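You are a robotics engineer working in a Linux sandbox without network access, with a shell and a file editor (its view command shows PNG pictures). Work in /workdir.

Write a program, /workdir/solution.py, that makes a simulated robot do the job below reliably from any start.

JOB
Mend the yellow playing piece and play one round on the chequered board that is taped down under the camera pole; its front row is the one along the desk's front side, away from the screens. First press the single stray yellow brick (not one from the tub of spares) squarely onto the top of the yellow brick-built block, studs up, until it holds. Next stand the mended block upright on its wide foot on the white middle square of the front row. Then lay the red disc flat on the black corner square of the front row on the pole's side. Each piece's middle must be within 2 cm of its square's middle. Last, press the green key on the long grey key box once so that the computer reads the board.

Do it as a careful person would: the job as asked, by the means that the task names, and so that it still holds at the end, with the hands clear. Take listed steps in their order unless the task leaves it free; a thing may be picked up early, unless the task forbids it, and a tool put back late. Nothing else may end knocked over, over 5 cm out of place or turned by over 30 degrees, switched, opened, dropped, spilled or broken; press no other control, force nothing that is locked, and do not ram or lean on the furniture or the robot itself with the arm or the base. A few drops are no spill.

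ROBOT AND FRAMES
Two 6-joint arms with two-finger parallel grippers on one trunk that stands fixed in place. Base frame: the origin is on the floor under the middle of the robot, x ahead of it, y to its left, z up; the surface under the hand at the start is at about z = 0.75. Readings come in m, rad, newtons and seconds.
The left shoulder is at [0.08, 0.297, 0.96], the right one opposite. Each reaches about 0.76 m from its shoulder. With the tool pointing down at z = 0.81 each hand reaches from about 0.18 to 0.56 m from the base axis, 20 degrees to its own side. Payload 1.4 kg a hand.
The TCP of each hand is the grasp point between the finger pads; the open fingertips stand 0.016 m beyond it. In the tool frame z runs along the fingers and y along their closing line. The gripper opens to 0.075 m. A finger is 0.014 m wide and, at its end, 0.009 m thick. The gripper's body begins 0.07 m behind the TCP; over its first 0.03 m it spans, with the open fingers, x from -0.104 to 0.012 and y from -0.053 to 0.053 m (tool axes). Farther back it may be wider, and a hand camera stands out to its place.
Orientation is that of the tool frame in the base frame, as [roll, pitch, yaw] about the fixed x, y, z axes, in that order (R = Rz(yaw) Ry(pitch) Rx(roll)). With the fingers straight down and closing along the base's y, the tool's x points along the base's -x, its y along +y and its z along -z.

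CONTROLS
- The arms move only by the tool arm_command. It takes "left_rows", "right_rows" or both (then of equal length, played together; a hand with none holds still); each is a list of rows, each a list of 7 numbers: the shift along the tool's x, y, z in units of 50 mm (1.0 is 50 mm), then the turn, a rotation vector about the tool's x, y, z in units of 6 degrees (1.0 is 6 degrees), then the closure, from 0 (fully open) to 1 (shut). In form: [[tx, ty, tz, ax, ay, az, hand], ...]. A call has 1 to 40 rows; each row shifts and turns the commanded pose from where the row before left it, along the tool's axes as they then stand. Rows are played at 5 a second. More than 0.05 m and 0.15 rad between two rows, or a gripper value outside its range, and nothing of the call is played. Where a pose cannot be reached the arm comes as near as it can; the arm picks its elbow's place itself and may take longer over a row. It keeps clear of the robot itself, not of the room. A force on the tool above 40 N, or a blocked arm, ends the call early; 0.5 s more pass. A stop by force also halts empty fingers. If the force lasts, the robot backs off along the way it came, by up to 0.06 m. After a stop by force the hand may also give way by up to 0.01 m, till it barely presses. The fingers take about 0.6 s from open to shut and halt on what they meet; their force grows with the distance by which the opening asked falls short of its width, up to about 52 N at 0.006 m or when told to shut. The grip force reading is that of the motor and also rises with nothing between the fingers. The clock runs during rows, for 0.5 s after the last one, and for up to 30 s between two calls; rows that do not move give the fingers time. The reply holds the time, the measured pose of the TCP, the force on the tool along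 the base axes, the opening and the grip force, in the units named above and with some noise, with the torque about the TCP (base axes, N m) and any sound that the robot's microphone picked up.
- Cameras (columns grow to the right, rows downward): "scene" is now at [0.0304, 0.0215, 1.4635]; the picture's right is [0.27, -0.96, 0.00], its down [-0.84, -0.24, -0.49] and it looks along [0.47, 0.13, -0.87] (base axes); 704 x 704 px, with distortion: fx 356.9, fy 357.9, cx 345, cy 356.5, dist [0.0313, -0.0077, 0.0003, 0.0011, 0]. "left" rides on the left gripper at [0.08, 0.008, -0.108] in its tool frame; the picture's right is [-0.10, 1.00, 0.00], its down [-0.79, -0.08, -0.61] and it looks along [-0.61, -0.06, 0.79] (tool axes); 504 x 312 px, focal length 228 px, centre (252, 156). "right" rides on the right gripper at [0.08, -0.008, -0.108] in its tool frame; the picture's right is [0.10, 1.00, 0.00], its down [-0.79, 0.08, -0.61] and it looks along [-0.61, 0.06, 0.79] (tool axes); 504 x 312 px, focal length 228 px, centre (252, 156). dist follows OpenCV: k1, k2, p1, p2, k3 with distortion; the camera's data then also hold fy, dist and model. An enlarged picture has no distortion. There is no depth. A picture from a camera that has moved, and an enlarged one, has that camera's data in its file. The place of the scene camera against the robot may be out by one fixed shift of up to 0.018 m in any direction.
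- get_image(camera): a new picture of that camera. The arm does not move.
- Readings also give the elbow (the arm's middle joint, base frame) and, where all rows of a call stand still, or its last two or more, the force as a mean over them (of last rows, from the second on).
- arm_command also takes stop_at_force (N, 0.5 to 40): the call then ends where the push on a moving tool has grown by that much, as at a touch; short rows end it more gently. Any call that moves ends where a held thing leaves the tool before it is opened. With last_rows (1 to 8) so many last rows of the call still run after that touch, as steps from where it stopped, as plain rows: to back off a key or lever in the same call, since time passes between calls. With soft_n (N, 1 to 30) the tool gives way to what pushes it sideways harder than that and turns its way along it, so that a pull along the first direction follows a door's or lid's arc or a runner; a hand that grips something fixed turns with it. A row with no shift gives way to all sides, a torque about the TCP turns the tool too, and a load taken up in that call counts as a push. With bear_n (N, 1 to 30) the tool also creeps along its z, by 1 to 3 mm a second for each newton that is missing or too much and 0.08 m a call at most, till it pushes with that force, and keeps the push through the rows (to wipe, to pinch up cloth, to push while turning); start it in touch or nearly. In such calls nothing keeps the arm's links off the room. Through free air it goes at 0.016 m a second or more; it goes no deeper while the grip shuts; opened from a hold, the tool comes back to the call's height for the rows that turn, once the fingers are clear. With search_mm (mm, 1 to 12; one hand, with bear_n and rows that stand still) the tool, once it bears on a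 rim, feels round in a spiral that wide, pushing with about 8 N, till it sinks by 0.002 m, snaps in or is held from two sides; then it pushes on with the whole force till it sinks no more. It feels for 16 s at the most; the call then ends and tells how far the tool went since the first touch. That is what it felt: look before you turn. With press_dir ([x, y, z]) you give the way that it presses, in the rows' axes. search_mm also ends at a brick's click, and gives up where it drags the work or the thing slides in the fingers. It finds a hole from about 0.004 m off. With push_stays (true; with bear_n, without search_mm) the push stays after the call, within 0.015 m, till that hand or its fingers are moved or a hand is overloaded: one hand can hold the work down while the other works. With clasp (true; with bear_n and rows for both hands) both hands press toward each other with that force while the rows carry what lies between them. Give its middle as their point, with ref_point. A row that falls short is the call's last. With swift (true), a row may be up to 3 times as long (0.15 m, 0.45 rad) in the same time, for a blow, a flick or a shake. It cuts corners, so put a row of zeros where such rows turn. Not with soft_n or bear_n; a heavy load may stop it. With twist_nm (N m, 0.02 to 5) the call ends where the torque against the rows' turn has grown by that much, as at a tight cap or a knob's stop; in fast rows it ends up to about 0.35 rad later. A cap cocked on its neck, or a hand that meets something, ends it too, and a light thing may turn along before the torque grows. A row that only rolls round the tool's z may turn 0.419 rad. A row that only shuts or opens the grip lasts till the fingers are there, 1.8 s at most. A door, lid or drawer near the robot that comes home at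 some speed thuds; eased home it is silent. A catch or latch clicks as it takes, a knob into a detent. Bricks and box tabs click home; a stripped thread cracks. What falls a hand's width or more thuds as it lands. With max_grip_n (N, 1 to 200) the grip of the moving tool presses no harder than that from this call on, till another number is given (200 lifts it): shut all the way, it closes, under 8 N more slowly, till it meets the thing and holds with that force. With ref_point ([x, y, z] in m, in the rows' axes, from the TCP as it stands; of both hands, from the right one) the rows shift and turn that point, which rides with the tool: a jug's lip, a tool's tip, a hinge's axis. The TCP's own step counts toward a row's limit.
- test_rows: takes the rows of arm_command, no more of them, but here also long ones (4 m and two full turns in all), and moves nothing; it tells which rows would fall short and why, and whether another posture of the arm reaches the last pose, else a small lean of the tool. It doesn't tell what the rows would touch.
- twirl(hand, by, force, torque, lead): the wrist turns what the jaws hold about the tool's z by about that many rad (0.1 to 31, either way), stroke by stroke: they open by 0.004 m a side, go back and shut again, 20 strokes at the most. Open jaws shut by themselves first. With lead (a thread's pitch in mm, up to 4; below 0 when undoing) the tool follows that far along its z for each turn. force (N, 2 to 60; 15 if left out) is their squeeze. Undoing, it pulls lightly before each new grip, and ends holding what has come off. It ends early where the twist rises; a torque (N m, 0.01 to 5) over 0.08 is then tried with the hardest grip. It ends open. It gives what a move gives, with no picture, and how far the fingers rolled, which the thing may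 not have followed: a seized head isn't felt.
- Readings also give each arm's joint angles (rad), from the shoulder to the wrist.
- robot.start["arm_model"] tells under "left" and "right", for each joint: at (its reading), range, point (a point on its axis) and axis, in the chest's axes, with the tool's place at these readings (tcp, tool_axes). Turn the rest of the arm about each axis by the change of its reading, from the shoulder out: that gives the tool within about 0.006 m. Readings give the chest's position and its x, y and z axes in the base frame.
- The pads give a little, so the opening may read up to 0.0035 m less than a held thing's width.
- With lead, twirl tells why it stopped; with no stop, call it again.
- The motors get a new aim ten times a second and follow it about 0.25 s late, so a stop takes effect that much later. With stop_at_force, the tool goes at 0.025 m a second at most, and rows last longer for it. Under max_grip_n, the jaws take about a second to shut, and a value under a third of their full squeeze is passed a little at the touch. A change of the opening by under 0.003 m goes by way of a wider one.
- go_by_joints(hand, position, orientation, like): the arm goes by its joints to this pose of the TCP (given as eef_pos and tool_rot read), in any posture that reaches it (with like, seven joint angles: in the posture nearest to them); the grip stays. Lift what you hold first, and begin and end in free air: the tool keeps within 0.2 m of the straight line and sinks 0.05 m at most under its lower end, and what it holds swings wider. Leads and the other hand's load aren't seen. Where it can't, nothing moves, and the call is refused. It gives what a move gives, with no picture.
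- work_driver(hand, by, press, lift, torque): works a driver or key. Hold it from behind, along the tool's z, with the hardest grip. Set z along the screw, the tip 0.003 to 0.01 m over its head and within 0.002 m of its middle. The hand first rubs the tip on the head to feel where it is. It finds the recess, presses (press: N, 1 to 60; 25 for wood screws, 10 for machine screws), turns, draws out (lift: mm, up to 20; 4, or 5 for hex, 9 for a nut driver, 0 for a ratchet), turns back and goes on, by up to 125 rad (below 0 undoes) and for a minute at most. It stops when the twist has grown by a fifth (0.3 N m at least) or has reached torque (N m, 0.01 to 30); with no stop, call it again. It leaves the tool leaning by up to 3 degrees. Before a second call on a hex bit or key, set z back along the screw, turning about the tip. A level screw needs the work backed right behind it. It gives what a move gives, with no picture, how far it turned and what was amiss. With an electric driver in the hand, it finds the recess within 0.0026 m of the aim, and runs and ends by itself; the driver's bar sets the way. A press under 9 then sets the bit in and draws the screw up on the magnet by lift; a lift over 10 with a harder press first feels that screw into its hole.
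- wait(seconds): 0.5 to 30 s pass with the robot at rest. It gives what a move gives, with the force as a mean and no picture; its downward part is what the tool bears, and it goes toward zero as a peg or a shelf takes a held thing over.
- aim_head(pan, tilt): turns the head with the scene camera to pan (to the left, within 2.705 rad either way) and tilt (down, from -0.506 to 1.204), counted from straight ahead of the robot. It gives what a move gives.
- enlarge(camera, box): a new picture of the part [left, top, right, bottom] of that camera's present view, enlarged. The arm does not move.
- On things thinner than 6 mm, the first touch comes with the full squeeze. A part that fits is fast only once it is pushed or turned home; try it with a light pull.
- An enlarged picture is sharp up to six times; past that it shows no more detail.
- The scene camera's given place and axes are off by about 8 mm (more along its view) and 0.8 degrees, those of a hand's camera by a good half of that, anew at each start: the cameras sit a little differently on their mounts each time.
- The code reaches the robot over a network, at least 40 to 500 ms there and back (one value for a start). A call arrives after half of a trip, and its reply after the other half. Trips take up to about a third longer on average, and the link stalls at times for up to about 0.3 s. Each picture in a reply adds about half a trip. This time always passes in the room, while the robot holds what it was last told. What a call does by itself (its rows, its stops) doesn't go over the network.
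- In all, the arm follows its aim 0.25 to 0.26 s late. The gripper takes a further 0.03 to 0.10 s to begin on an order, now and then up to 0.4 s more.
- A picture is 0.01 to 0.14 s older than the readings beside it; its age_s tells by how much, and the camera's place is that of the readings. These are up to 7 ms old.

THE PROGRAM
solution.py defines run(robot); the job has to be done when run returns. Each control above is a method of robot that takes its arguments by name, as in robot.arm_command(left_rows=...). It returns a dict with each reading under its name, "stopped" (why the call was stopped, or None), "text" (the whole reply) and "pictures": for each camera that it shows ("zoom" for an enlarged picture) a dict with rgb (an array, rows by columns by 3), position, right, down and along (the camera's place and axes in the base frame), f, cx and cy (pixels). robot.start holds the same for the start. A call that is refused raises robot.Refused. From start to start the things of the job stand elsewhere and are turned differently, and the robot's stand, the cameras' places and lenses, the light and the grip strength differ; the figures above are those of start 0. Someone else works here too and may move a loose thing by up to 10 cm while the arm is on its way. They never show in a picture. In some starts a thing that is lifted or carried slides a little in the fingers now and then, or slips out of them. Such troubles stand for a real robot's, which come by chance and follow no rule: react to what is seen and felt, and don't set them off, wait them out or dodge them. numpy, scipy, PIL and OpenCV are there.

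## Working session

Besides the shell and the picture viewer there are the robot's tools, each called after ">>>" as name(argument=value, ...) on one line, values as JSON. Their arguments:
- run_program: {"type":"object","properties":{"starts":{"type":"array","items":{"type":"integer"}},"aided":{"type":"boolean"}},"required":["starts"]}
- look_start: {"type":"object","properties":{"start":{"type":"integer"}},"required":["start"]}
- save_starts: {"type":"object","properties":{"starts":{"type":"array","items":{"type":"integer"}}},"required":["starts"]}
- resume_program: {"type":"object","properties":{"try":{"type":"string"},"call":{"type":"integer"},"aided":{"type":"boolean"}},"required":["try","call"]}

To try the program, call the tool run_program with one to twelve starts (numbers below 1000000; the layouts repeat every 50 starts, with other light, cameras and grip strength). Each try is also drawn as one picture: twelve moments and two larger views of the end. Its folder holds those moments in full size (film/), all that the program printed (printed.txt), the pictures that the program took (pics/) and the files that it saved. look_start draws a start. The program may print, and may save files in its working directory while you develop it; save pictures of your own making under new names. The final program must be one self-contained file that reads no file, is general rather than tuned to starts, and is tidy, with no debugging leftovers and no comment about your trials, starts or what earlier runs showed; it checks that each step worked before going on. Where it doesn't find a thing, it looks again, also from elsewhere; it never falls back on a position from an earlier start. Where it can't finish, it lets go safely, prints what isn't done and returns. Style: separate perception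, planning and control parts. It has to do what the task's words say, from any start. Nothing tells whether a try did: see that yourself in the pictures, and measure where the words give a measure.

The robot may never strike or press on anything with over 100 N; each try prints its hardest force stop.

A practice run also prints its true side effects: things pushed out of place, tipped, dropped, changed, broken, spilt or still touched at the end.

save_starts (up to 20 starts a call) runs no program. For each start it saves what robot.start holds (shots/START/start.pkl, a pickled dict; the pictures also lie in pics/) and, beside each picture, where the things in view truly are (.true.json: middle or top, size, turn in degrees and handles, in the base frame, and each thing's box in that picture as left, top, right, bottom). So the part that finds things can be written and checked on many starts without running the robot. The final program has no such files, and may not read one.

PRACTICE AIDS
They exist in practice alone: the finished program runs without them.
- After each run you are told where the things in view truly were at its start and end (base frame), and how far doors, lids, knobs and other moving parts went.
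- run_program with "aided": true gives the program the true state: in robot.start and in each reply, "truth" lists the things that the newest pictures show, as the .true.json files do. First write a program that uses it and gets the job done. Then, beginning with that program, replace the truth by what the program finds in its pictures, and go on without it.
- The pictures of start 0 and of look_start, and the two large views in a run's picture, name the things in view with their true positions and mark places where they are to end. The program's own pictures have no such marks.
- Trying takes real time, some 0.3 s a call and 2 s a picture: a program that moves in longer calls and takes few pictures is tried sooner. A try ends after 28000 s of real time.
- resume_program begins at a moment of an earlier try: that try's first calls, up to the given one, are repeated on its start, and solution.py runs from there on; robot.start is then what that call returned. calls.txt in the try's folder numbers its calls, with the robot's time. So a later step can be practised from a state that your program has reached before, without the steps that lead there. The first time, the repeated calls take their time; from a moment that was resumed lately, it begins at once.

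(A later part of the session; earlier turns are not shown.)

>>> run_program(starts=[78,79,80,81,82,83,84,85,86,87,88,89])

```text
start 78: the program ran to its end; ended at 357 s after 228 calls; force stops 0; side effects: none; picture: runs/045_start78/film.png
truly, at the start (base frame, m): middle brick middle [0.407, 0.023, 0.774], turned -99.0 degrees; block middle [0.399, 0.024, 0.755], turned -99.0 degrees; front centre square top [0.529, 0.113, 0.753], turned -90.0 degrees; disc middle [0.273, -0.164, 0.753], turned -38.0 degrees; front right square top [0.529, 0.055, 0.753], turned -90.0 degrees; read key middle [0.549, -0.194, 0.782], slid to -0.0 (shut 0.0, open 0.002); top brick middle [0.32, 0.18, 0.755], turned -90.0 degrees; lower brick middle [0.407, 0.023, 0.764], turned -99.0 degrees; foot brick middle [0.415, 0.022, 0.755], turned -99.0 degrees; hint key middle [0.549, -0.228, 0.781], slid to -0.0 (shut 0.0, open 0.002); new key middle [0.549, -0.262, 0.781], slid to -0.0 (shut 0.0, open 0.002); camera shutter middle [0.573, 0.091, 1.225], slid to 0.022 (shut 0.0, open 0.022); key box middle [0.545, -0.27, 0.765], turned -90.0 degrees; save key middle [0.549, -0.296, 0.781], slid to -0.0 (shut 0.0, open 0.002); level dial middle [0.547, -0.34, 0.788], turned to 0.0 degrees (shut 0.0, open 70.0); camera lead middle [0.709, -0.176, 1.079]
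truly, at the end (base frame, m): middle brick middle [0.529, 0.117, 0.777], turned -105.0 degrees; block middle [0.521, 0.119, 0.758], turned -105.0 degrees; front centre square top [0.529, 0.113, 0.753], turned -90.0 degrees; disc middle [0.531, 0.052, 0.756], turned -24.0 degrees; front right square top [0.529, 0.055, 0.753], turned -90.0 degrees; read key middle [0.549, -0.194, 0.782], slid to -0.0 (shut 0.0, open 0.002); level dial middle [0.547, -0.34, 0.788], turned to 0.0 degrees (shut 0.0, open 70.0); save key middle [0.549, -0.296, 0.781], slid to -0.0 (shut 0.0, open 0.002); new key middle [0.549, -0.262, 0.781], slid to -0.0 (shut 0.0, open 0.002); white wire middle [0.55, 0.45, 0.754]; key box middle [0.545, -0.27, 0.765], turned -90.0 degrees; hint key middle [0.549, -0.228, 0.781], slid to -0.0 (shut 0.0, open 0.002); piece tray middle [0.575, -0.485, 0.761], turned -90.0 degrees; red wire middle [0.589, 0.468, 0.754]; top brick middle [0.529, 0.117, 0.787], turned -105.0 degrees; lower brick middle [0.529, 0.117, 0.768], turned -105.0 degrees
truly, parts that move: read key slides from 0 (shut) to 2 (open) mm: -0 at the start, -0 to 1.5 on the way, -0 at the end; hint key slides from 0 (shut) to 2 (open) mm: -0 at the start, -0 to -0 on the way, -0 at the end; new key slides from 0 (shut) to 2 (open) mm: -0 at the start, -0 to -0 on the way, -0 at the end; camera shutter slides from 0 (shut) to 22 (open) mm: 22 at the start, 22 to 22 on the way, 22 at the end; save key slides from 0 (shut) to 2 (open) mm: -0 at the start, -0 to -0 on the way, -0 at the end; level dial turns from 0 (shut) to 70 (open) degrees: 0 at the start, 0 to 0 on the way, 0 at the end; upright monitor power key slides from 0 (shut) to 2 (open) mm: -0 at the start, -0 to -0 on the way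, -0 at the end
t136 press<press_home snap 
t341 sink<tap click 
All steps are done.

start 79: the program ran to its end; ended at 326 s after 188 calls; force stops 0; side effects: none; picture: runs/045_start79/film.png
truly, at the start (base frame, m): middle brick middle [0.305, 0.049, 0.774], turned -67.0 degrees; block middle [0.298, 0.046, 0.755], turned -67.0 degrees; front centre square top [0.529, 0.163, 0.753], turned -90.0 degrees; disc middle [0.365, -0.055, 0.753], turned 123.0 degrees; front right square top [0.529, 0.105, 0.753], turned -90.0 degrees; read key middle [0.549, -0.144, 0.782], slid to -0.0 (shut 0.0, open 0.002); top brick middle [0.32, 0.23, 0.755], turned -90.0 degrees; lower brick middle [0.305, 0.049, 0.764], turned -67.0 degrees; foot brick middle [0.312, 0.052, 0.755], turned -67.0 degrees; hint key middle [0.549, -0.178, 0.781], slid to -0.0 (shut 0.0, open 0.002); camera shutter middle [0.573, 0.141, 1.225], slid to 0.022 (shut 0.0, open 0.022); new key middle [0.549, -0.212, 0.781], slid to -0.0 (shut 0.0, open 0.002); white wire middle [0.55, 0.5, 0.754]; key box middle [0.545, -0.22, 0.765], turned -90.0 degrees; save key middle [0.549, -0.246, 0.781], slid to -0.0 (shut 0.0, open 0.002); level dial middle [0.547, -0.29, 0.788], turned to 0.0 degrees (shut 0.0, open 70.0)
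truly, at the end (base frame, m): middle brick middle [0.525, 0.17, 0.777], turned 150.0 degrees; block middle [0.529, 0.177, 0.758], turned 150.0 degrees; front centre square top [0.529, 0.163, 0.753], turned -90.0 degrees; disc middle [0.53, 0.103, 0.756], turned 113.0 degrees; front right square top [0.529, 0.105, 0.753], turned -90.0 degrees; read key middle [0.549, -0.144, 0.782], slid to -0.0 (shut 0.0, open 0.002); level dial middle [0.547, -0.29, 0.788], turned to 0.0 degrees (shut 0.0, open 70.0); save key middle [0.549, -0.246, 0.781], slid to -0.0 (shut 0.0, open 0.002); new key middle [0.549, -0.212, 0.781], slid to -0.0 (shut 0.0, open 0.002); white wire middle [0.55, 0.5, 0.754]; key box middle [0.545, -0.22, 0.765], turned -90.0 degrees; piece tray middle [0.575, -0.435, 0.761], turned -90.0 degrees; top brick middle [0.525, 0.17, 0.787], turned 150.0 degrees; hint key middle [0.549, -0.178, 0.781], slid to -0.0 (shut 0.0, open 0.002); lower brick middle [0.525, 0.17, 0.768], turned 150.0 degrees; foot brick middle [0.521, 0.163, 0.758], turned 150.0 degrees
truly, parts that move: read key slides from 0 (shut) to 2 (open) mm: -0 at the start, -0 to 1.5 on the way, -0 at the end; hint key slides from 0 (shut) to 2 (open) mm: -0 at the start, -0 to -0 on the way, -0 at the end; camera shutter slides from 0 (shut) to 22 (open) mm: 22 at the start, 22 to 22 on the way, 22 at the end; new key slides from 0 (shut) to 2 (open) mm: -0 at the start, -0 to -0 on the way, -0 at the end; save key slides from 0 (shut) to 2 (open) mm: -0 at the start, -0 to -0 on the way, -0 at the end; level dial turns from 0 (shut) to 70 (open) degrees: 0 at the start, 0 to 0 on the way, 0 at the end
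t79 press<press_home snap 
t309 sink<tap click 
All steps are done.

start 80: the program ran to its end; ended at 410 s after 201 calls; force stops 0; side effects: none; picture: runs/045_start80/film.png
truly, at the start (base frame, m): middle brick middle [0.249, 0.027, 0.774], turned 37.0 degrees; block middle [0.254, 0.021, 0.755], turned 37.0 degrees; front centre square top [0.529, 0.113, 0.753], turned -90.0 degrees; disc middle [0.424, -0.05, 0.755], turned 170.0 degrees; front right square top [0.529, 0.055, 0.753], turned -90.0 degrees; read key middle [0.549, -0.194, 0.782], slid to -0.0 (shut 0.0, open 0.002); top brick middle [0.32, 0.18, 0.755], turned -90.0 degrees; lower brick middle [0.249, 0.027, 0.764], turned 37.0 degrees; foot brick middle [0.244, 0.033, 0.755], turned 37.0 degrees; hint key middle [0.549, -0.228, 0.781], slid to -0.0 (shut 0.0, open 0.002); new key middle [0.549, -0.262, 0.781], slid to -0.0 (shut 0.0, open 0.002); key box middle [0.545, -0.27, 0.765], turned -90.0 degrees; save key middle [0.549, -0.296, 0.781], slid to -0.0 (shut 0.0, open 0.002); camera shutter middle [0.573, 0.091, 1.225], slid to 0.022 (shut 0.0, open 0.022); level dial middle [0.547, -0.34, 0.788], turned to 0.0 degrees (shut 0.0, open 70.0); camera lead middle [0.709, -0.176, 1.079]
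truly, at the end (base frame, m): middle brick middle [0.531, 0.117, 0.777], turned -45.0 degrees; block middle [0.526, 0.111, 0.758], turned -45.0 degrees; front centre square top [0.529, 0.113, 0.753], turned -90.0 degrees; disc middle [0.528, 0.052, 0.756], turned 153.0 degrees; front right square top [0.529, 0.055, 0.753], turned -90.0 degrees; read key middle [0.549, -0.194, 0.782], slid to -0.0 (shut 0.0, open 0.002); level dial middle [0.547, -0.34, 0.788], turned to 0.0 degrees (shut 0.0, open 70.0); save key middle [0.549, -0.296, 0.781], slid to -0.0 (shut 0.0, open 0.002); new key middle [0.549, -0.262, 0.781], slid to -0.0 (shut 0.0, open 0.002); key box middle [0.545, -0.27, 0.765], turned -90.0 degrees; white wire middle [0.55, 0.45, 0.754]; hint key middle [0.549, -0.228, 0.781], slid to -0.0 (shut 0.0, open 0.002); piece tray middle [0.575, -0.485, 0.761], turned -90.0 degrees; red wire middle [0.589, 0.468, 0.754]; top brick middle [0.531, 0.117, 0.787], turned -45.0 degrees; lower brick middle [0.531, 0.117, 0.768], turned -45.0 degrees
truly, parts that move: read key slides from 0 (shut) to 2 (open) mm: -0 at the start, -0 to 1.5 on the way, -0 at the end; hint key slides from 0 (shut) to 2 (open) mm: -0 at the start, -0 to -0 on the way, -0 at the end; new key slides from 0 (shut) to 2 (open) mm: -0 at the start, -0 to -0 on the way, -0 at the end; save key slides from 0 (shut) to 2 (open) mm: -0 at the start, -0 to -0 on the way, -0 at the end; camera shutter slides from 0 (shut) to 22 (open) mm: 22 at the start, 22 to 22 on the way, 22 at the end; level dial turns from 0 (shut) to 70 (open) degrees: 0 at the start, 0 to 0 on the way, 0 at the end; wide monitor power key slides from 0 (shut) to 2 (open) mm: -0 at the start, -0 to -0 on the way, -0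 at the end; upright monitor power key slides from 0 (shut) to 2 (open) mm: -0 at the start, -0 to -0 on the way, -0 at the end
t134 press<press_home snap 
t390 sink<tap click 
All steps are done.

start 81: the program ran to its end; ended at 320 s after 197 calls; force stops 0; side effects: none; picture: runs/045_start81/film.png
truly, at the start (base frame, m): middle brick middle [0.297, 0.075, 0.774], turned -15.0 degrees; block middle [0.295, 0.067, 0.755], turned -15.0 degrees; front centre square top [0.579, 0.163, 0.753], turned -90.0 degrees; disc middle [0.367, 0.033, 0.753], turned 46.0 degrees; front right square top [0.579, 0.105, 0.753], turned -90.0 degrees; read key middle [0.599, -0.144, 0.782], slid to -0.0 (shut 0.0, open 0.002); top brick middle [0.37, 0.23, 0.755], turned -90.0 degrees; lower brick middle [0.297, 0.075, 0.764], turned -15.0 degrees; foot brick middle [0.299, 0.083, 0.755], turned -15.0 degrees; hint key middle [0.599, -0.178, 0.781], slid to -0.0 (shut 0.0, open 0.002); new key middle [0.599, -0.212, 0.781], slid to -0.0 (shut 0.0, open 0.002); key box middle [0.595, -0.22, 0.765], turned -90.0 degrees; save key middle [0.599, -0.246, 0.781], slid to -0.0 (shut 0.0, open 0.002); level dial middle [0.597, -0.29, 0.788], turned to 0.0 degrees (shut 0.0, open 70.0); camera shutter middle [0.623, 0.141, 1.225], slid to 0.022 (shut 0.0, open 0.022)
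truly, at the end (base frame, m): middle brick middle [0.578, 0.167, 0.777], turned 75.0 degrees; block middle [0.585, 0.165, 0.758], turned 75.0 degrees; front centre square top [0.579, 0.163, 0.753], turned -90.0 degrees; disc middle [0.578, 0.102, 0.756], turned 46.0 degrees; front right square top [0.579, 0.105, 0.753], turned -90.0 degrees; read key middle [0.599, -0.144, 0.782], slid to -0.0 (shut 0.0, open 0.002); level dial middle [0.597, -0.29, 0.788], turned to 0.0 degrees (shut 0.0, open 70.0); save key middle [0.599, -0.246, 0.781], slid to -0.0 (shut 0.0, open 0.002); new key middle [0.599, -0.212, 0.781], slid to -0.0 (shut 0.0, open 0.002); key box middle [0.595, -0.22, 0.765], turned -90.0 degrees; white wire middle [0.6, 0.5, 0.754]; piece tray middle [0.625, -0.435, 0.761], turned -90.0 degrees; hint key middle [0.599, -0.178, 0.781], slid to -0.0 (shut 0.0, open 0.002); top brick middle [0.578, 0.167, 0.787], turned -105.0 degrees; foot brick middle [0.57, 0.169, 0.758], turned 75.0 degrees; lower brick middle [0.578, 0.167, 0.768], turned 75.0 degrees
truly, parts that move: read key slides from 0 (shut) to 2 (open) mm: -0 at the start, -0 to 1.5 on the way, -0 at the end; hint key slides from 0 (shut) to 2 (open) mm: -0 at the start, -0 to -0 on the way, -0 at the end; new key slides from 0 (shut) to 2 (open) mm: -0 at the start, -0 to -0 on the way, -0 at the end; save key slides from 0 (shut) to 2 (open) mm: -0 at the start, -0 to -0 on the way, -0 at the end; level dial turns from 0 (shut) to 70 (open) degrees: 0 at the start, 0 to 0 on the way, 0 at the end; camera shutter slides from 0 (shut) to 22 (open) mm: 22 at the start, 22 to 22 on the way, 22 at the end; upright monitor power key slides from 0 (shut) to 2 (open) mm: -0 at the start, -0 to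 -0 on the way, -0 at the end; dimmer key slides from 0 (shut) to 2 (open) mm: -0 at the start, -0 to -0 on the way, -0 at the end
t90 press<press_home snap 
t302 sink<tap click 
All steps are done.

start 82: the program ran to its end; ended at 306 s after 192 calls; force stops 0; side effects: none; picture: runs/045_start82/film.png
truly, at the start (base frame, m): middle brick middle [0.399, 0.205, 0.774], turned 150.0 degrees; front centre square top [0.666, -0.012, 0.753], turned -135.0 degrees; disc middle [0.489, 0.001, 0.753], turned -94.0 degrees; front right square top [0.625, -0.053, 0.753], turned -135.0 degrees; read key middle [0.463, -0.242, 0.782], slid to -0.0 (shut 0.0, open 0.002); lower brick middle [0.399, 0.205, 0.764], turned 150.0 degrees; foot brick middle [0.395, 0.198, 0.755], turned 150.0 degrees; hint key middle [0.439, -0.266, 0.781], slid to -0.0 (shut 0.0, open 0.002); new key middle [0.415, -0.291, 0.781], slid to -0.0 (shut 0.0, open 0.002); save key middle [0.391, -0.315, 0.781], slid to -0.0 (shut 0.0, open 0.002); key box middle [0.407, -0.293, 0.765], turned -135.0 degrees; level dial middle [0.359, -0.344, 0.788], turned to 0.0 degrees (shut 0.0, open 70.0); top brick middle [0.566, 0.184, 0.755], turned -135.0 degrees; camera lead middle [0.589, -0.343, 1.079]; piece tray middle [0.276, -0.467, 0.761], turned -135.0 degrees
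truly, at the end (base frame, m): middle brick middle [0.67, -0.01, 0.777], turned 120.0 degrees; block middle [0.677, -0.006, 0.758], turned 120.0 degrees; front centre square top [0.666, -0.012, 0.753], turned -135.0 degrees; disc middle [0.625, -0.056, 0.756], turned -109.0 degrees; front right square top [0.625, -0.053, 0.753], turned -135.0 degrees; read key middle [0.463, -0.242, 0.782], slid to -0.0 (shut 0.0, open 0.002); level dial middle [0.359, -0.344, 0.788], turned to 0.0 degrees (shut 0.0, open 70.0); piece tray middle [0.276, -0.467, 0.761], turned -135.0 degrees; save key middle [0.391, -0.315, 0.781], slid to -0.0 (shut 0.0, open 0.002); new key middle [0.415, -0.291, 0.781], slid to -0.0 (shut 0.0, open 0.002); key box middle [0.407, -0.293, 0.765], turned -135.0 degrees; hint key middle [0.439, -0.266, 0.781], slid to -0.0 (shut 0.0, open 0.002); spare brick middle [0.424, -0.541, 0.759], turned -48.0 degrees; spare brick middle [0.439, -0.526, 0.759], turned -45.0 degrees; spare brick middle [0.455, -0.51, 0.759], turned -40.0 degrees; spare brick middle [0.471, -0.494, 0.759], turned -40.0 degrees
truly, parts that move: read key slides from 0 (shut) to 2 (open) mm: -0 at the start, -0 to 1.5 on the way, -0 at the end; hint key slides from 0 (shut) to 2 (open) mm: -0 at the start, -0 to -0 on the way, -0 at the end; new key slides from 0 (shut) to 2 (open) mm: -0 at the start, -0 to -0 on the way, -0 at the end; save key slides from 0 (shut) to 2 (open) mm: -0 at the start, -0 to -0 on the way, -0 at the end; level dial turns from 0 (shut) to 70 (open) degrees: 0 at the start, 0 to 0 on the way, 0 at the end; camera shutter slides from 0 (shut) to 22 (open) mm: 22 at the start, 22 to 22 on the way, 22 at the end; computer power key slides from 0 (shut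) to 2 (open) mm: -0 at the start, -0 to -0 on the way, -0 at the end; wide monitor power key slides from 0 (shut) to 2 (open) mm: -0 at the start, -0 to -0 on the way, -0 at the end
t70 press<press_home snap 
t290 sink<tap click 
All steps are done.

start 83: the program ran to its end; ended at 344 s after 193 calls; force stops 0; side effects: none; picture: runs/045_start83/film.png
truly, at the start (base frame, m): middle brick middle [0.261, 0.193, 0.774], turned 130.0 degrees; block middle [0.267, 0.198, 0.755], turned 130.0 degrees; front centre square top [0.529, 0.163, 0.753], turned -90.0 degrees; disc middle [0.254, -0.037, 0.753], turned 12.0 degrees; front right square top [0.529, 0.105, 0.753], turned -90.0 degrees; read key middle [0.549, -0.144, 0.782], slid to -0.0 (shut 0.0, open 0.002); top brick middle [0.32, 0.23, 0.755], turned -90.0 degrees; lower brick middle [0.261, 0.193, 0.764], turned 130.0 degrees; foot brick middle [0.255, 0.188, 0.755], turned 130.0 degrees; hint key middle [0.549, -0.178, 0.781], slid to -0.0 (shut 0.0, open 0.002); new key middle [0.549, -0.212, 0.781], slid to -0.0 (shut 0.0, open 0.002); key box middle [0.545, -0.22, 0.765], turned -90.0 degrees; level dial middle [0.547, -0.29, 0.788], turned to 0.0 degrees (shut 0.0, open 70.0); white wire middle [0.55, 0.501, 0.754]; camera shutter middle [0.573, 0.141, 1.225], slid to 0.022 (shut 0.0, open 0.022); camera lead middle [0.709, -0.126, 1.079]
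truly, at the end (base frame, m): middle brick middle [0.526, 0.169, 0.777], turned 60.0 degrees; block middle [0.533, 0.165, 0.758], turned 60.0 degrees; front centre square top [0.529, 0.163, 0.753], turned -90.0 degrees; disc middle [0.532, 0.104, 0.756], turned 54.0 degrees; front right square top [0.529, 0.105, 0.753], turned -90.0 degrees; read key middle [0.549, -0.144, 0.782], slid to -0.0 (shut 0.0, open 0.002); level dial middle [0.547, -0.29, 0.788], turned to 0.0 degrees (shut 0.0, open 70.0); save key middle [0.549, -0.246, 0.781], slid to -0.0 (shut 0.0, open 0.002); new key middle [0.549, -0.212, 0.781], slid to -0.0 (shut 0.0, open 0.002); key box middle [0.545, -0.22, 0.765], turned -90.0 degrees; piece tray middle [0.575, -0.435, 0.761], turned -90.0 degrees; white wire middle [0.55, 0.501, 0.754]; top brick middle [0.526, 0.169, 0.787], turned -120.0 degrees; hint key middle [0.549, -0.178, 0.781], slid to -0.0 (shut 0.0, open 0.002); foot brick middle [0.519, 0.173, 0.758], turned 60.0 degrees; lower brick middle [0.526, 0.169, 0.768], turned 60.0 degrees
truly, parts that move: read key slides from 0 (shut) to 2 (open) mm: -0 at the start, -0 to 1.5 on the way, -0 at the end; hint key slides from 0 (shut) to 2 (open) mm: -0 at the start, -0 to -0 on the way, -0 at the end; new key slides from 0 (shut) to 2 (open) mm: -0 at the start, -0 to -0 on the way, -0 at the end; level dial turns from 0 (shut) to 70 (open) degrees: 0 at the start, 0 to 0 on the way, 0 at the end; camera shutter slides from 0 (shut) to 22 (open) mm: 22 at the start, 22 to 22 on the way, 22 at the end; save key slides from 0 (shut) to 2 (open) mm: -0 at the start, -0 to -0 on the way, -0 at the end; upright monitor power key slides from 0 (shut) to 2 (open) mm: -0 at the start,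 -0 to -0 on the way, -0 at the end; brighter key slides from 0 (shut) to 2 (open) mm: -0 at the start, -0 to -0 on the way, -0 at the end
t83 press<press_home snap 
t327 sink<tap click 
All steps are done.

start 84: the program ran to its end; ended at 400 s after 252 calls; force stops 0; side effects: none; picture: runs/045_start84/film.png
truly, at the start (base frame, m): middle brick middle [0.181, 0.087, 0.774], turned 115.0 degrees; front centre square top [0.529, 0.163, 0.753], turned -90.0 degrees; disc middle [0.334, -0.024, 0.753], turned 127.0 degrees; front right square top [0.529, 0.105, 0.753], turned -90.0 degrees; read key middle [0.549, -0.144, 0.782], slid to -0.0 (shut 0.0, open 0.002); top brick middle [0.32, 0.23, 0.755], turned -90.0 degrees; hint key middle [0.549, -0.178, 0.781], slid to -0.0 (shut 0.0, open 0.002); new key middle [0.549, -0.212, 0.781], slid to -0.0 (shut 0.0, open 0.002); key box middle [0.545, -0.22, 0.765], turned -90.0 degrees; save key middle [0.549, -0.246, 0.781], slid to -0.0 (shut 0.0, open 0.002); level dial middle [0.547, -0.29, 0.788], turned to 0.0 degrees (shut 0.0, open 70.0); camera shutter middle [0.573, 0.141, 1.225], slid to 0.022 (shut 0.0, open 0.022); white wire middle [0.55, 0.5, 0.754]; camera lead middle [0.709, -0.126, 1.079]; red wire middle [0.589, 0.518, 0.754]
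truly, at the end (base frame, m): middle brick middle [0.528, 0.171, 0.777], turned 60.0 degrees; block middle [0.535, 0.167, 0.758], turned 60.0 degrees; front centre square top [0.529, 0.163, 0.753], turned -90.0 degrees; disc middle [0.532, 0.103, 0.756], turned 126.0 degrees; front right square top [0.529, 0.105, 0.753], turned -90.0 degrees; read key middle [0.549, -0.144, 0.782], slid to -0.0 (shut 0.0, open 0.002); level dial middle [0.547, -0.29, 0.788], turned to 0.0 degrees (shut 0.0, open 70.0); save key middle [0.549, -0.246, 0.781], slid to -0.0 (shut 0.0, open 0.002); new key middle [0.549, -0.212, 0.781], slid to -0.0 (shut 0.0, open 0.002); white wire middle [0.55, 0.5, 0.754]; key box middle [0.545, -0.22, 0.765], turned -90.0 degrees; piece tray middle [0.575, -0.435, 0.761], turned -90.0 degrees; top brick middle [0.528, 0.171, 0.787], turned -120.0 degrees; foot brick middle [0.521, 0.175, 0.758], turned 60.0 degrees; lower brick middle [0.528, 0.171, 0.768], turned 60.0 degrees; hint key middle [0.549, -0.178, 0.781], slid to -0.0 (shut 0.0, open 0.002)
truly, parts that move: read key slides from 0 (shut) to 2 (open) mm: -0 at the start, -0 to 1.5 on the way, -0 at the end; hint key slides from 0 (shut) to 2 (open) mm: -0 at the start, -0 to -0 on the way, -0 at the end; new key slides from 0 (shut) to 2 (open) mm: -0 at the start, -0 to -0 on the way, -0 at the end; save key slides from 0 (shut) to 2 (open) mm: -0 at the start, -0 to -0 on the way, -0 at the end; level dial turns from 0 (shut) to 70 (open) degrees: 0 at the start, 0 to 0 on the way, 0 at the end; camera shutter slides from 0 (shut) to 22 (open) mm: 22 at the start, 22 to 22 on the way, 22 at the end; upright monitor power key slides from 0 (shut) to 2 (open) mm: -0 at the start, -0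 to -0 on the way, -0 at the end; brighter key slides from 0 (shut) to 2 (open) mm: -0 at the start, -0 to -0 on the way, -0 at the end
t179 press<press_home snap 
t386 sink<tap click 
All steps are done.

start 85: the program ran to its end; ended at 390 s after 200 calls; force stops 0; side effects: none; picture: runs/045_start85/film.png
truly, at the start (base frame, m): middle brick middle [0.37, -0.028, 0.774], turned 84.0 degrees; block middle [0.378, -0.029, 0.755], turned 84.0 degrees; front centre square top [0.529, 0.113, 0.753], turned -90.0 degrees; disc middle [0.261, -0.201, 0.753], turned -72.0 degrees; front right square top [0.529, 0.055, 0.753], turned -90.0 degrees; read key middle [0.549, -0.194, 0.782], slid to -0.0 (shut 0.0, open 0.002); top brick middle [0.32, 0.18, 0.755], turned -90.0 degrees; lower brick middle [0.37, -0.028, 0.764], turned 84.0 degrees; foot brick middle [0.362, -0.027, 0.755], turned 84.0 degrees; hint key middle [0.549, -0.228, 0.781], slid to -0.0 (shut 0.0, open 0.002); new key middle [0.549, -0.262, 0.781], slid to -0.0 (shut 0.0, open 0.002); key box middle [0.545, -0.27, 0.765], turned -90.0 degrees; save key middle [0.549, -0.296, 0.781], slid to -0.0 (shut 0.0, open 0.002); level dial middle [0.547, -0.34, 0.788], turned to 0.0 degrees (shut 0.0, open 70.0); camera shutter middle [0.573, 0.091, 1.225], slid to 0.022 (shut 0.0, open 0.022); camera lead middle [0.709, -0.176, 1.079]
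truly, at the end (base frame, m): middle brick middle [0.532, 0.117, 0.777], turned 75.0 degrees; block middle [0.54, 0.115, 0.758], turned 75.0 degrees; front centre square top [0.529, 0.113, 0.753], turned -90.0 degrees; disc middle [0.531, 0.052, 0.756], turned -52.0 degrees; front right square top [0.529, 0.055, 0.753], turned -90.0 degrees; read key middle [0.549, -0.194, 0.782], slid to -0.0 (shut 0.0, open 0.002); level dial middle [0.547, -0.34, 0.788], turned to 0.0 degrees (shut 0.0, open 70.0); save key middle [0.549, -0.296, 0.781], slid to -0.0 (shut 0.0, open 0.002); new key middle [0.549, -0.262, 0.781], slid to -0.0 (shut 0.0, open 0.002); key box middle [0.545, -0.27, 0.765], turned -90.0 degrees; white wire middle [0.55, 0.45, 0.754]; hint key middle [0.549, -0.228, 0.781], slid to -0.0 (shut 0.0, open 0.002); piece tray middle [0.575, -0.485, 0.761], turned -90.0 degrees; red wire middle [0.589, 0.468, 0.754]; top brick middle [0.532, 0.117, 0.787], turned -105.0 degrees; foot brick middle [0.525, 0.119, 0.758], turned 75.0 degrees
truly, parts that move: read key slides from 0 (shut) to 2 (open) mm: -0 at the start, -0 to 1.5 on the way, -0 at the end; hint key slides from 0 (shut) to 2 (open) mm: -0 at the start, -0 to -0 on the way, -0 at the end; new key slides from 0 (shut) to 2 (open) mm: -0 at the start, -0 to -0 on the way, -0 at the end; save key slides from 0 (shut) to 2 (open) mm: -0 at the start, -0 to -0 on the way, -0 at the end; level dial turns from 0 (shut) to 70 (open) degrees: 0 at the start, 0 to 0 on the way, 0 at the end; camera shutter slides from 0 (shut) to 22 (open) mm: 22 at the start, 22 to 22 on the way, 22 at the end; wide monitor power key slides from 0 (shut) to 2 (open) mm: -0 at the start, -0 to -0 on the way, -0 at the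 end; computer power key slides from 0 (shut) to 2 (open) mm: -0 at the start, -0 to -0 on the way, -0 at the end
t113 press<press_home snap 
t367 sink<tap click 
All steps are done.

start 86: the program ran to its end; ended at 318 s after 210 calls; force stops 0; side effects: none; picture: runs/045_start86/film.png
truly, at the start (base frame, m): middle brick middle [0.363, 0.143, 0.774], turned -117.0 degrees; block middle [0.356, 0.147, 0.755], turned -117.0 degrees; front centre square top [0.479, 0.163, 0.753], turned -90.0 degrees; disc middle [0.266, -0.168, 0.753], turned -67.0 degrees; front right square top [0.479, 0.105, 0.753], turned -90.0 degrees; read key middle [0.499, -0.144, 0.782], slid to -0.0 (shut 0.0, open 0.002); top brick middle [0.27, 0.23, 0.755], turned -90.0 degrees; lower brick middle [0.363, 0.143, 0.764], turned -117.0 degrees; foot brick middle [0.37, 0.139, 0.755], turned -117.0 degrees; hint key middle [0.499, -0.178, 0.781], slid to -0.0 (shut 0.0, open 0.002); new key middle [0.499, -0.212, 0.781], slid to -0.0 (shut 0.0, open 0.002); key box middle [0.495, -0.22, 0.765], turned -90.0 degrees; save key middle [0.499, -0.246, 0.781], slid to -0.0 (shut 0.0, open 0.002); white wire middle [0.5, 0.5, 0.754]; level dial middle [0.497, -0.29, 0.788], turned to 0.0 degrees (shut 0.0, open 70.0); camera shutter middle [0.523, 0.141, 1.225], slid to 0.022 (shut 0.0, open 0.022)
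truly, at the end (base frame, m): middle brick middle [0.476, 0.164, 0.777], turned -15.0 degrees; block middle [0.474, 0.156, 0.758], turned -15.0 degrees; front centre square top [0.479, 0.163, 0.753], turned -90.0 degrees; disc middle [0.475, 0.102, 0.756], turned -52.0 degrees; front right square top [0.479, 0.105, 0.753], turned -90.0 degrees; read key middle [0.499, -0.144, 0.782], slid to -0.0 (shut 0.0, open 0.002); level dial middle [0.497, -0.29, 0.788], turned to 0.0 degrees (shut 0.0, open 70.0); save key middle [0.499, -0.246, 0.781], slid to -0.0 (shut 0.0, open 0.002); white wire middle [0.5, 0.5, 0.754]; new key middle [0.499, -0.212, 0.781], slid to -0.0 (shut 0.0, open 0.002); piece tray middle [0.525, -0.435, 0.761], turned -90.0 degrees; key box middle [0.495, -0.22, 0.765], turned -90.0 degrees; top brick middle [0.476, 0.164, 0.787], turned 165.0 degrees; hint key middle [0.499, -0.178, 0.781], slid to -0.0 (shut 0.0, open 0.002); lower brick middle [0.476, 0.164, 0.768], turned -15.0 degrees; foot brick middle [0.478, 0.172, 0.758], turned -15.0 degrees
truly, parts that move: read key slides from 0 (shut) to 2 (open) mm: -0 at the start, -0 to 1.5 on the way, -0 at the end; hint key slides from 0 (shut) to 2 (open) mm: -0 at the start, -0 to -0 on the way, -0 at the end; new key slides from 0 (shut) to 2 (open) mm: -0 at the start, -0 to -0 on the way, -0 at the end; save key slides from 0 (shut) to 2 (open) mm: -0 at the start, -0 to -0 on the way, -0 at the end; level dial turns from 0 (shut) to 70 (open) degrees: 0 at the start, 0 to 0 on the way, 0 at the end; camera shutter slides from 0 (shut) to 22 (open) mm: 22 at the start, 22 to 22 on the way, 22 at the end; upright monitor power key slides from 0 (shut) to 2 (open) mm: -0 at the start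, -0 to -0 on the way, -0 at the end
t89 press<press_home snap 
t302 sink<tap click 
All steps are done.

start 87: the program ran to its end; ended at 317 s after 205 calls; force stops 0; side effects: none; picture: runs/045_start87/film.png
truly, at the start (base frame, m): middle brick middle [0.335, -0.061, 0.774], turned -168.0 degrees; block middle [0.333, -0.053, 0.755], turned -168.0 degrees; front centre square top [0.579, 0.113, 0.753], turned -90.0 degrees; disc middle [0.434, -0.011, 0.753], turned 59.0 degrees; front right square top [0.579, 0.055, 0.753], turned -90.0 degrees; read key middle [0.599, -0.194, 0.782], slid to -0.0 (shut 0.0, open 0.002); lower brick middle [0.335, -0.061, 0.764], turned -168.0 degrees; foot brick middle [0.337, -0.069, 0.755], turned -168.0 degrees; top brick middle [0.37, 0.18, 0.755], turned -90.0 degrees; hint key middle [0.599, -0.228, 0.781], slid to -0.0 (shut 0.0, open 0.002); new key middle [0.599, -0.262, 0.781], slid to -0.0 (shut 0.0, open 0.002); key box middle [0.595, -0.27, 0.765], turned -90.0 degrees; save key middle [0.599, -0.296, 0.781], slid to -0.0 (shut 0.0, open 0.002); level dial middle [0.597, -0.34, 0.788], turned to 0.0 degrees (shut 0.0, open 70.0); camera shutter middle [0.623, 0.091, 1.225], slid to 0.022 (shut 0.0, open 0.022)
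truly, at the end (base frame, m): middle brick middle [0.579, 0.115, 0.777], turned -105.0 degrees; block middle [0.571, 0.118, 0.758], turned -105.0 degrees; front centre square top [0.579, 0.113, 0.753], turned -90.0 degrees; disc middle [0.586, 0.053, 0.756], turned 134.0 degrees; front right square top [0.579, 0.055, 0.753], turned -90.0 degrees; read key middle [0.599, -0.194, 0.782], slid to -0.0 (shut 0.0, open 0.002); level dial middle [0.597, -0.34, 0.788], turned to 0.0 degrees (shut 0.0, open 70.0); save key middle [0.599, -0.296, 0.781], slid to -0.0 (shut 0.0, open 0.002); new key middle [0.599, -0.262, 0.781], slid to -0.0 (shut 0.0, open 0.002); key box middle [0.595, -0.27, 0.765], turned -90.0 degrees; white wire middle [0.6, 0.45, 0.754]; hint key middle [0.599, -0.228, 0.781], slid to -0.0 (shut 0.0, open 0.002); piece tray middle [0.625, -0.485, 0.761], turned -90.0 degrees; red wire middle [0.639, 0.468, 0.754]
truly, parts that move: read key slides from 0 (shut) to 2 (open) mm: -0 at the start, -0 to 1.5 on the way, -0 at the end; hint key slides from 0 (shut) to 2 (open) mm: -0 at the start, -0 to -0 on the way, -0 at the end; new key slides from 0 (shut) to 2 (open) mm: -0 at the start, -0 to -0 on the way, -0 at the end; save key slides from 0 (shut) to 2 (open) mm: -0 at the start, -0 to -0 on the way, -0 at the end; level dial turns from 0 (shut) to 70 (open) degrees: 0 at the start, 0 to 0 on the way, 0 at the end; camera shutter slides from 0 (shut) to 22 (open) mm: 22 at the start, 22 to 22 on the way, 22 at the end; wide monitor power key slides from 0 (shut) to 2 (open) mm: -0 at the start, -0 to -0 on the way, -0 at the end
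t77 press<press_home snap 
t300 sink<tap click 
All steps are done.

start 88: the program ran to its end; ended at 313 s after 191 calls; force stops 0; side effects: none; picture: runs/045_start88/film.png
truly, at the start (base frame, m): middle brick middle [0.238, -0.006, 0.774], turned 56.0 degrees; block middle [0.245, -0.011, 0.755], turned 56.0 degrees; front centre square top [0.579, 0.063, 0.753], turned -90.0 degrees; disc middle [0.315, -0.265, 0.753], turned -82.0 degrees; front right square top [0.579, 0.005, 0.753], turned -90.0 degrees; read key middle [0.599, -0.244, 0.782], slid to -0.0 (shut 0.0, open 0.002); lower brick middle [0.238, -0.006, 0.764], turned 56.0 degrees; foot brick middle [0.231, -0.002, 0.755], turned 56.0 degrees; top brick middle [0.37, 0.13, 0.755], turned -90.0 degrees; hint key middle [0.599, -0.278, 0.781], slid to -0.0 (shut 0.0, open 0.002); new key middle [0.599, -0.312, 0.781], slid to -0.0 (shut 0.0, open 0.002); key box middle [0.595, -0.32, 0.765], turned -90.0 degrees; save key middle [0.599, -0.346, 0.781], slid to -0.0 (shut 0.0, open 0.002); level dial middle [0.597, -0.39, 0.788], turned to 0.0 degrees (shut 0.0, open 70.0); camera shutter middle [0.623, 0.041, 1.225], slid to 0.022 (shut 0.0, open 0.022); camera lead middle [0.759, -0.226, 1.079]
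truly, at the end (base frame, m): middle brick middle [0.578, 0.066, 0.777], turned 151.0 degrees; block middle [0.582, 0.073, 0.758], turned 151.0 degrees; front centre square top [0.579, 0.063, 0.753], turned -90.0 degrees; disc middle [0.584, 0.007, 0.756], turned -112.0 degrees; front right square top [0.579, 0.005, 0.753], turned -90.0 degrees; read key middle [0.599, -0.244, 0.782], slid to -0.0 (shut 0.0, open 0.002); level dial middle [0.597, -0.39, 0.788], turned to 0.0 degrees (shut 0.0, open 70.0); save key middle [0.599, -0.346, 0.781], slid to -0.0 (shut 0.0, open 0.002); new key middle [0.599, -0.312, 0.781], slid to -0.0 (shut 0.0, open 0.002); key box middle [0.595, -0.32, 0.765], turned -90.0 degrees; hint key middle [0.599, -0.278, 0.781], slid to -0.0 (shut 0.0, open 0.002); white wire middle [0.6, 0.4, 0.754]; red wire middle [0.639, 0.418, 0.754]; piece tray middle [0.625, -0.535, 0.761], turned -90.0 degrees
truly, parts that move: read key slides from 0 (shut) to 2 (open) mm: -0 at the start, -0 to 1.5 on the way, -0 at the end; hint key slides from 0 (shut) to 2 (open) mm: -0 at the start, -0 to -0 on the way, -0 at the end; new key slides from 0 (shut) to 2 (open) mm: -0 at the start, -0 to -0 on the way, -0 at the end; save key slides from 0 (shut) to 2 (open) mm: -0 at the start, -0 to -0 on the way, -0 at the end; level dial turns from 0 (shut) to 70 (open) degrees: 0 at the start, 0 to 0 on the way, 0 at the end; camera shutter slides from 0 (shut) to 22 (open) mm: 22 at the start, 22 to 22 on the way, 22 at the end; upright monitor power key slides from 0 (shut) to 2 (open) mm: -0 at the start, -0 to -0 on the way, -0 at the end; brighter key slides from 0 (shut) to 2 (open) mm: -0 at the start, -0 to -0 on the way, -0 at the end
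t82 press<press_home snap 
t296 sink<tap click 
All steps are done.

start 89: the program ran to its end; ended at 325 s after 214 calls; force stops 0; side effects: none; picture: runs/045_start89/film.png
truly, at the start (base frame, m): middle brick middle [0.276, 0.087, 0.774], turned -112.0 degrees; block middle [0.269, 0.09, 0.755], turned -112.0 degrees; front centre square top [0.579, 0.113, 0.753], turned -90.0 degrees; disc middle [0.401, -0.151, 0.753], turned 3.0 degrees; front right square top [0.579, 0.055, 0.753], turned -90.0 degrees; read key middle [0.599, -0.194, 0.782], slid to -0.0 (shut 0.0, open 0.002); lower brick middle [0.276, 0.087, 0.764], turned -112.0 degrees; foot brick middle [0.283, 0.084, 0.755], turned -112.0 degrees; top brick middle [0.37, 0.18, 0.755], turned -90.0 degrees; hint key middle [0.599, -0.228, 0.781], slid to -0.0 (shut 0.0, open 0.002); new key middle [0.599, -0.262, 0.781], slid to -0.0 (shut 0.0, open 0.002); key box middle [0.595, -0.27, 0.765], turned -90.0 degrees; save key middle [0.599, -0.296, 0.781], slid to -0.0 (shut 0.0, open 0.002); level dial middle [0.597, -0.34, 0.788], turned to 0.0 degrees (shut 0.0, open 70.0); camera shutter middle [0.623, 0.091, 1.225], slid to 0.022 (shut 0.0, open 0.022); camera lead middle [0.759, -0.176, 1.079]
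truly, at the end (base frame, m): middle brick middle [0.58, 0.116, 0.777], turned -15.0 degrees; block middle [0.577, 0.108, 0.758], turned -15.0 degrees; front centre square top [0.579, 0.113, 0.753], turned -90.0 degrees; disc middle [0.588, 0.051, 0.756], turned 76.0 degrees; front right square top [0.579, 0.055, 0.753], turned -90.0 degrees; read key middle [0.599, -0.194, 0.782], slid to -0.0 (shut 0.0, open 0.002); level dial middle [0.597, -0.34, 0.788], turned to 0.0 degrees (shut 0.0, open 70.0); save key middle [0.599, -0.296, 0.781], slid to -0.0 (shut 0.0, open 0.002); new key middle [0.599, -0.262, 0.781], slid to -0.0 (shut 0.0, open 0.002); key box middle [0.595, -0.27, 0.765], turned -90.0 degrees; white wire middle [0.6, 0.45, 0.754]; hint key middle [0.599, -0.228, 0.781], slid to -0.0 (shut 0.0, open 0.002); piece tray middle [0.625, -0.485, 0.761], turned -90.0 degrees; red wire middle [0.639, 0.468, 0.754]
truly, parts that move: read key slides from 0 (shut) to 2 (open) mm: -0 at the start, -0 to 1.5 on the way, -0 at the end; hint key slides from 0 (shut) to 2 (open) mm: -0 at the start, -0 to -0 on the way, -0 at the end; new key slides from 0 (shut) to 2 (open) mm: -0 at the start, -0 to -0 on the way, -0 at the end; save key slides from 0 (shut) to 2 (open) mm: -0 at the start, -0 to -0 on the way, -0 at the end; level dial turns from 0 (shut) to 70 (open) degrees: 0 at the start, 0 to 0 on the way, 0 at the end; camera shutter slides from 0 (shut) to 22 (open) mm: 22 at the start, 22 to 22 on the way, 22 at the end; brighter key slides from 0 (shut) to 2 (open) mm: -0 at the start, -0 to -0 on the way, -0 at the end; dimmer key slides from 0 (shut) to 2 (open) mm: -0 at the start, -0 to -0 on the way, -0 at the end
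t97 press<press_home snap 
t310 sink<tap click 
All steps are done.
```

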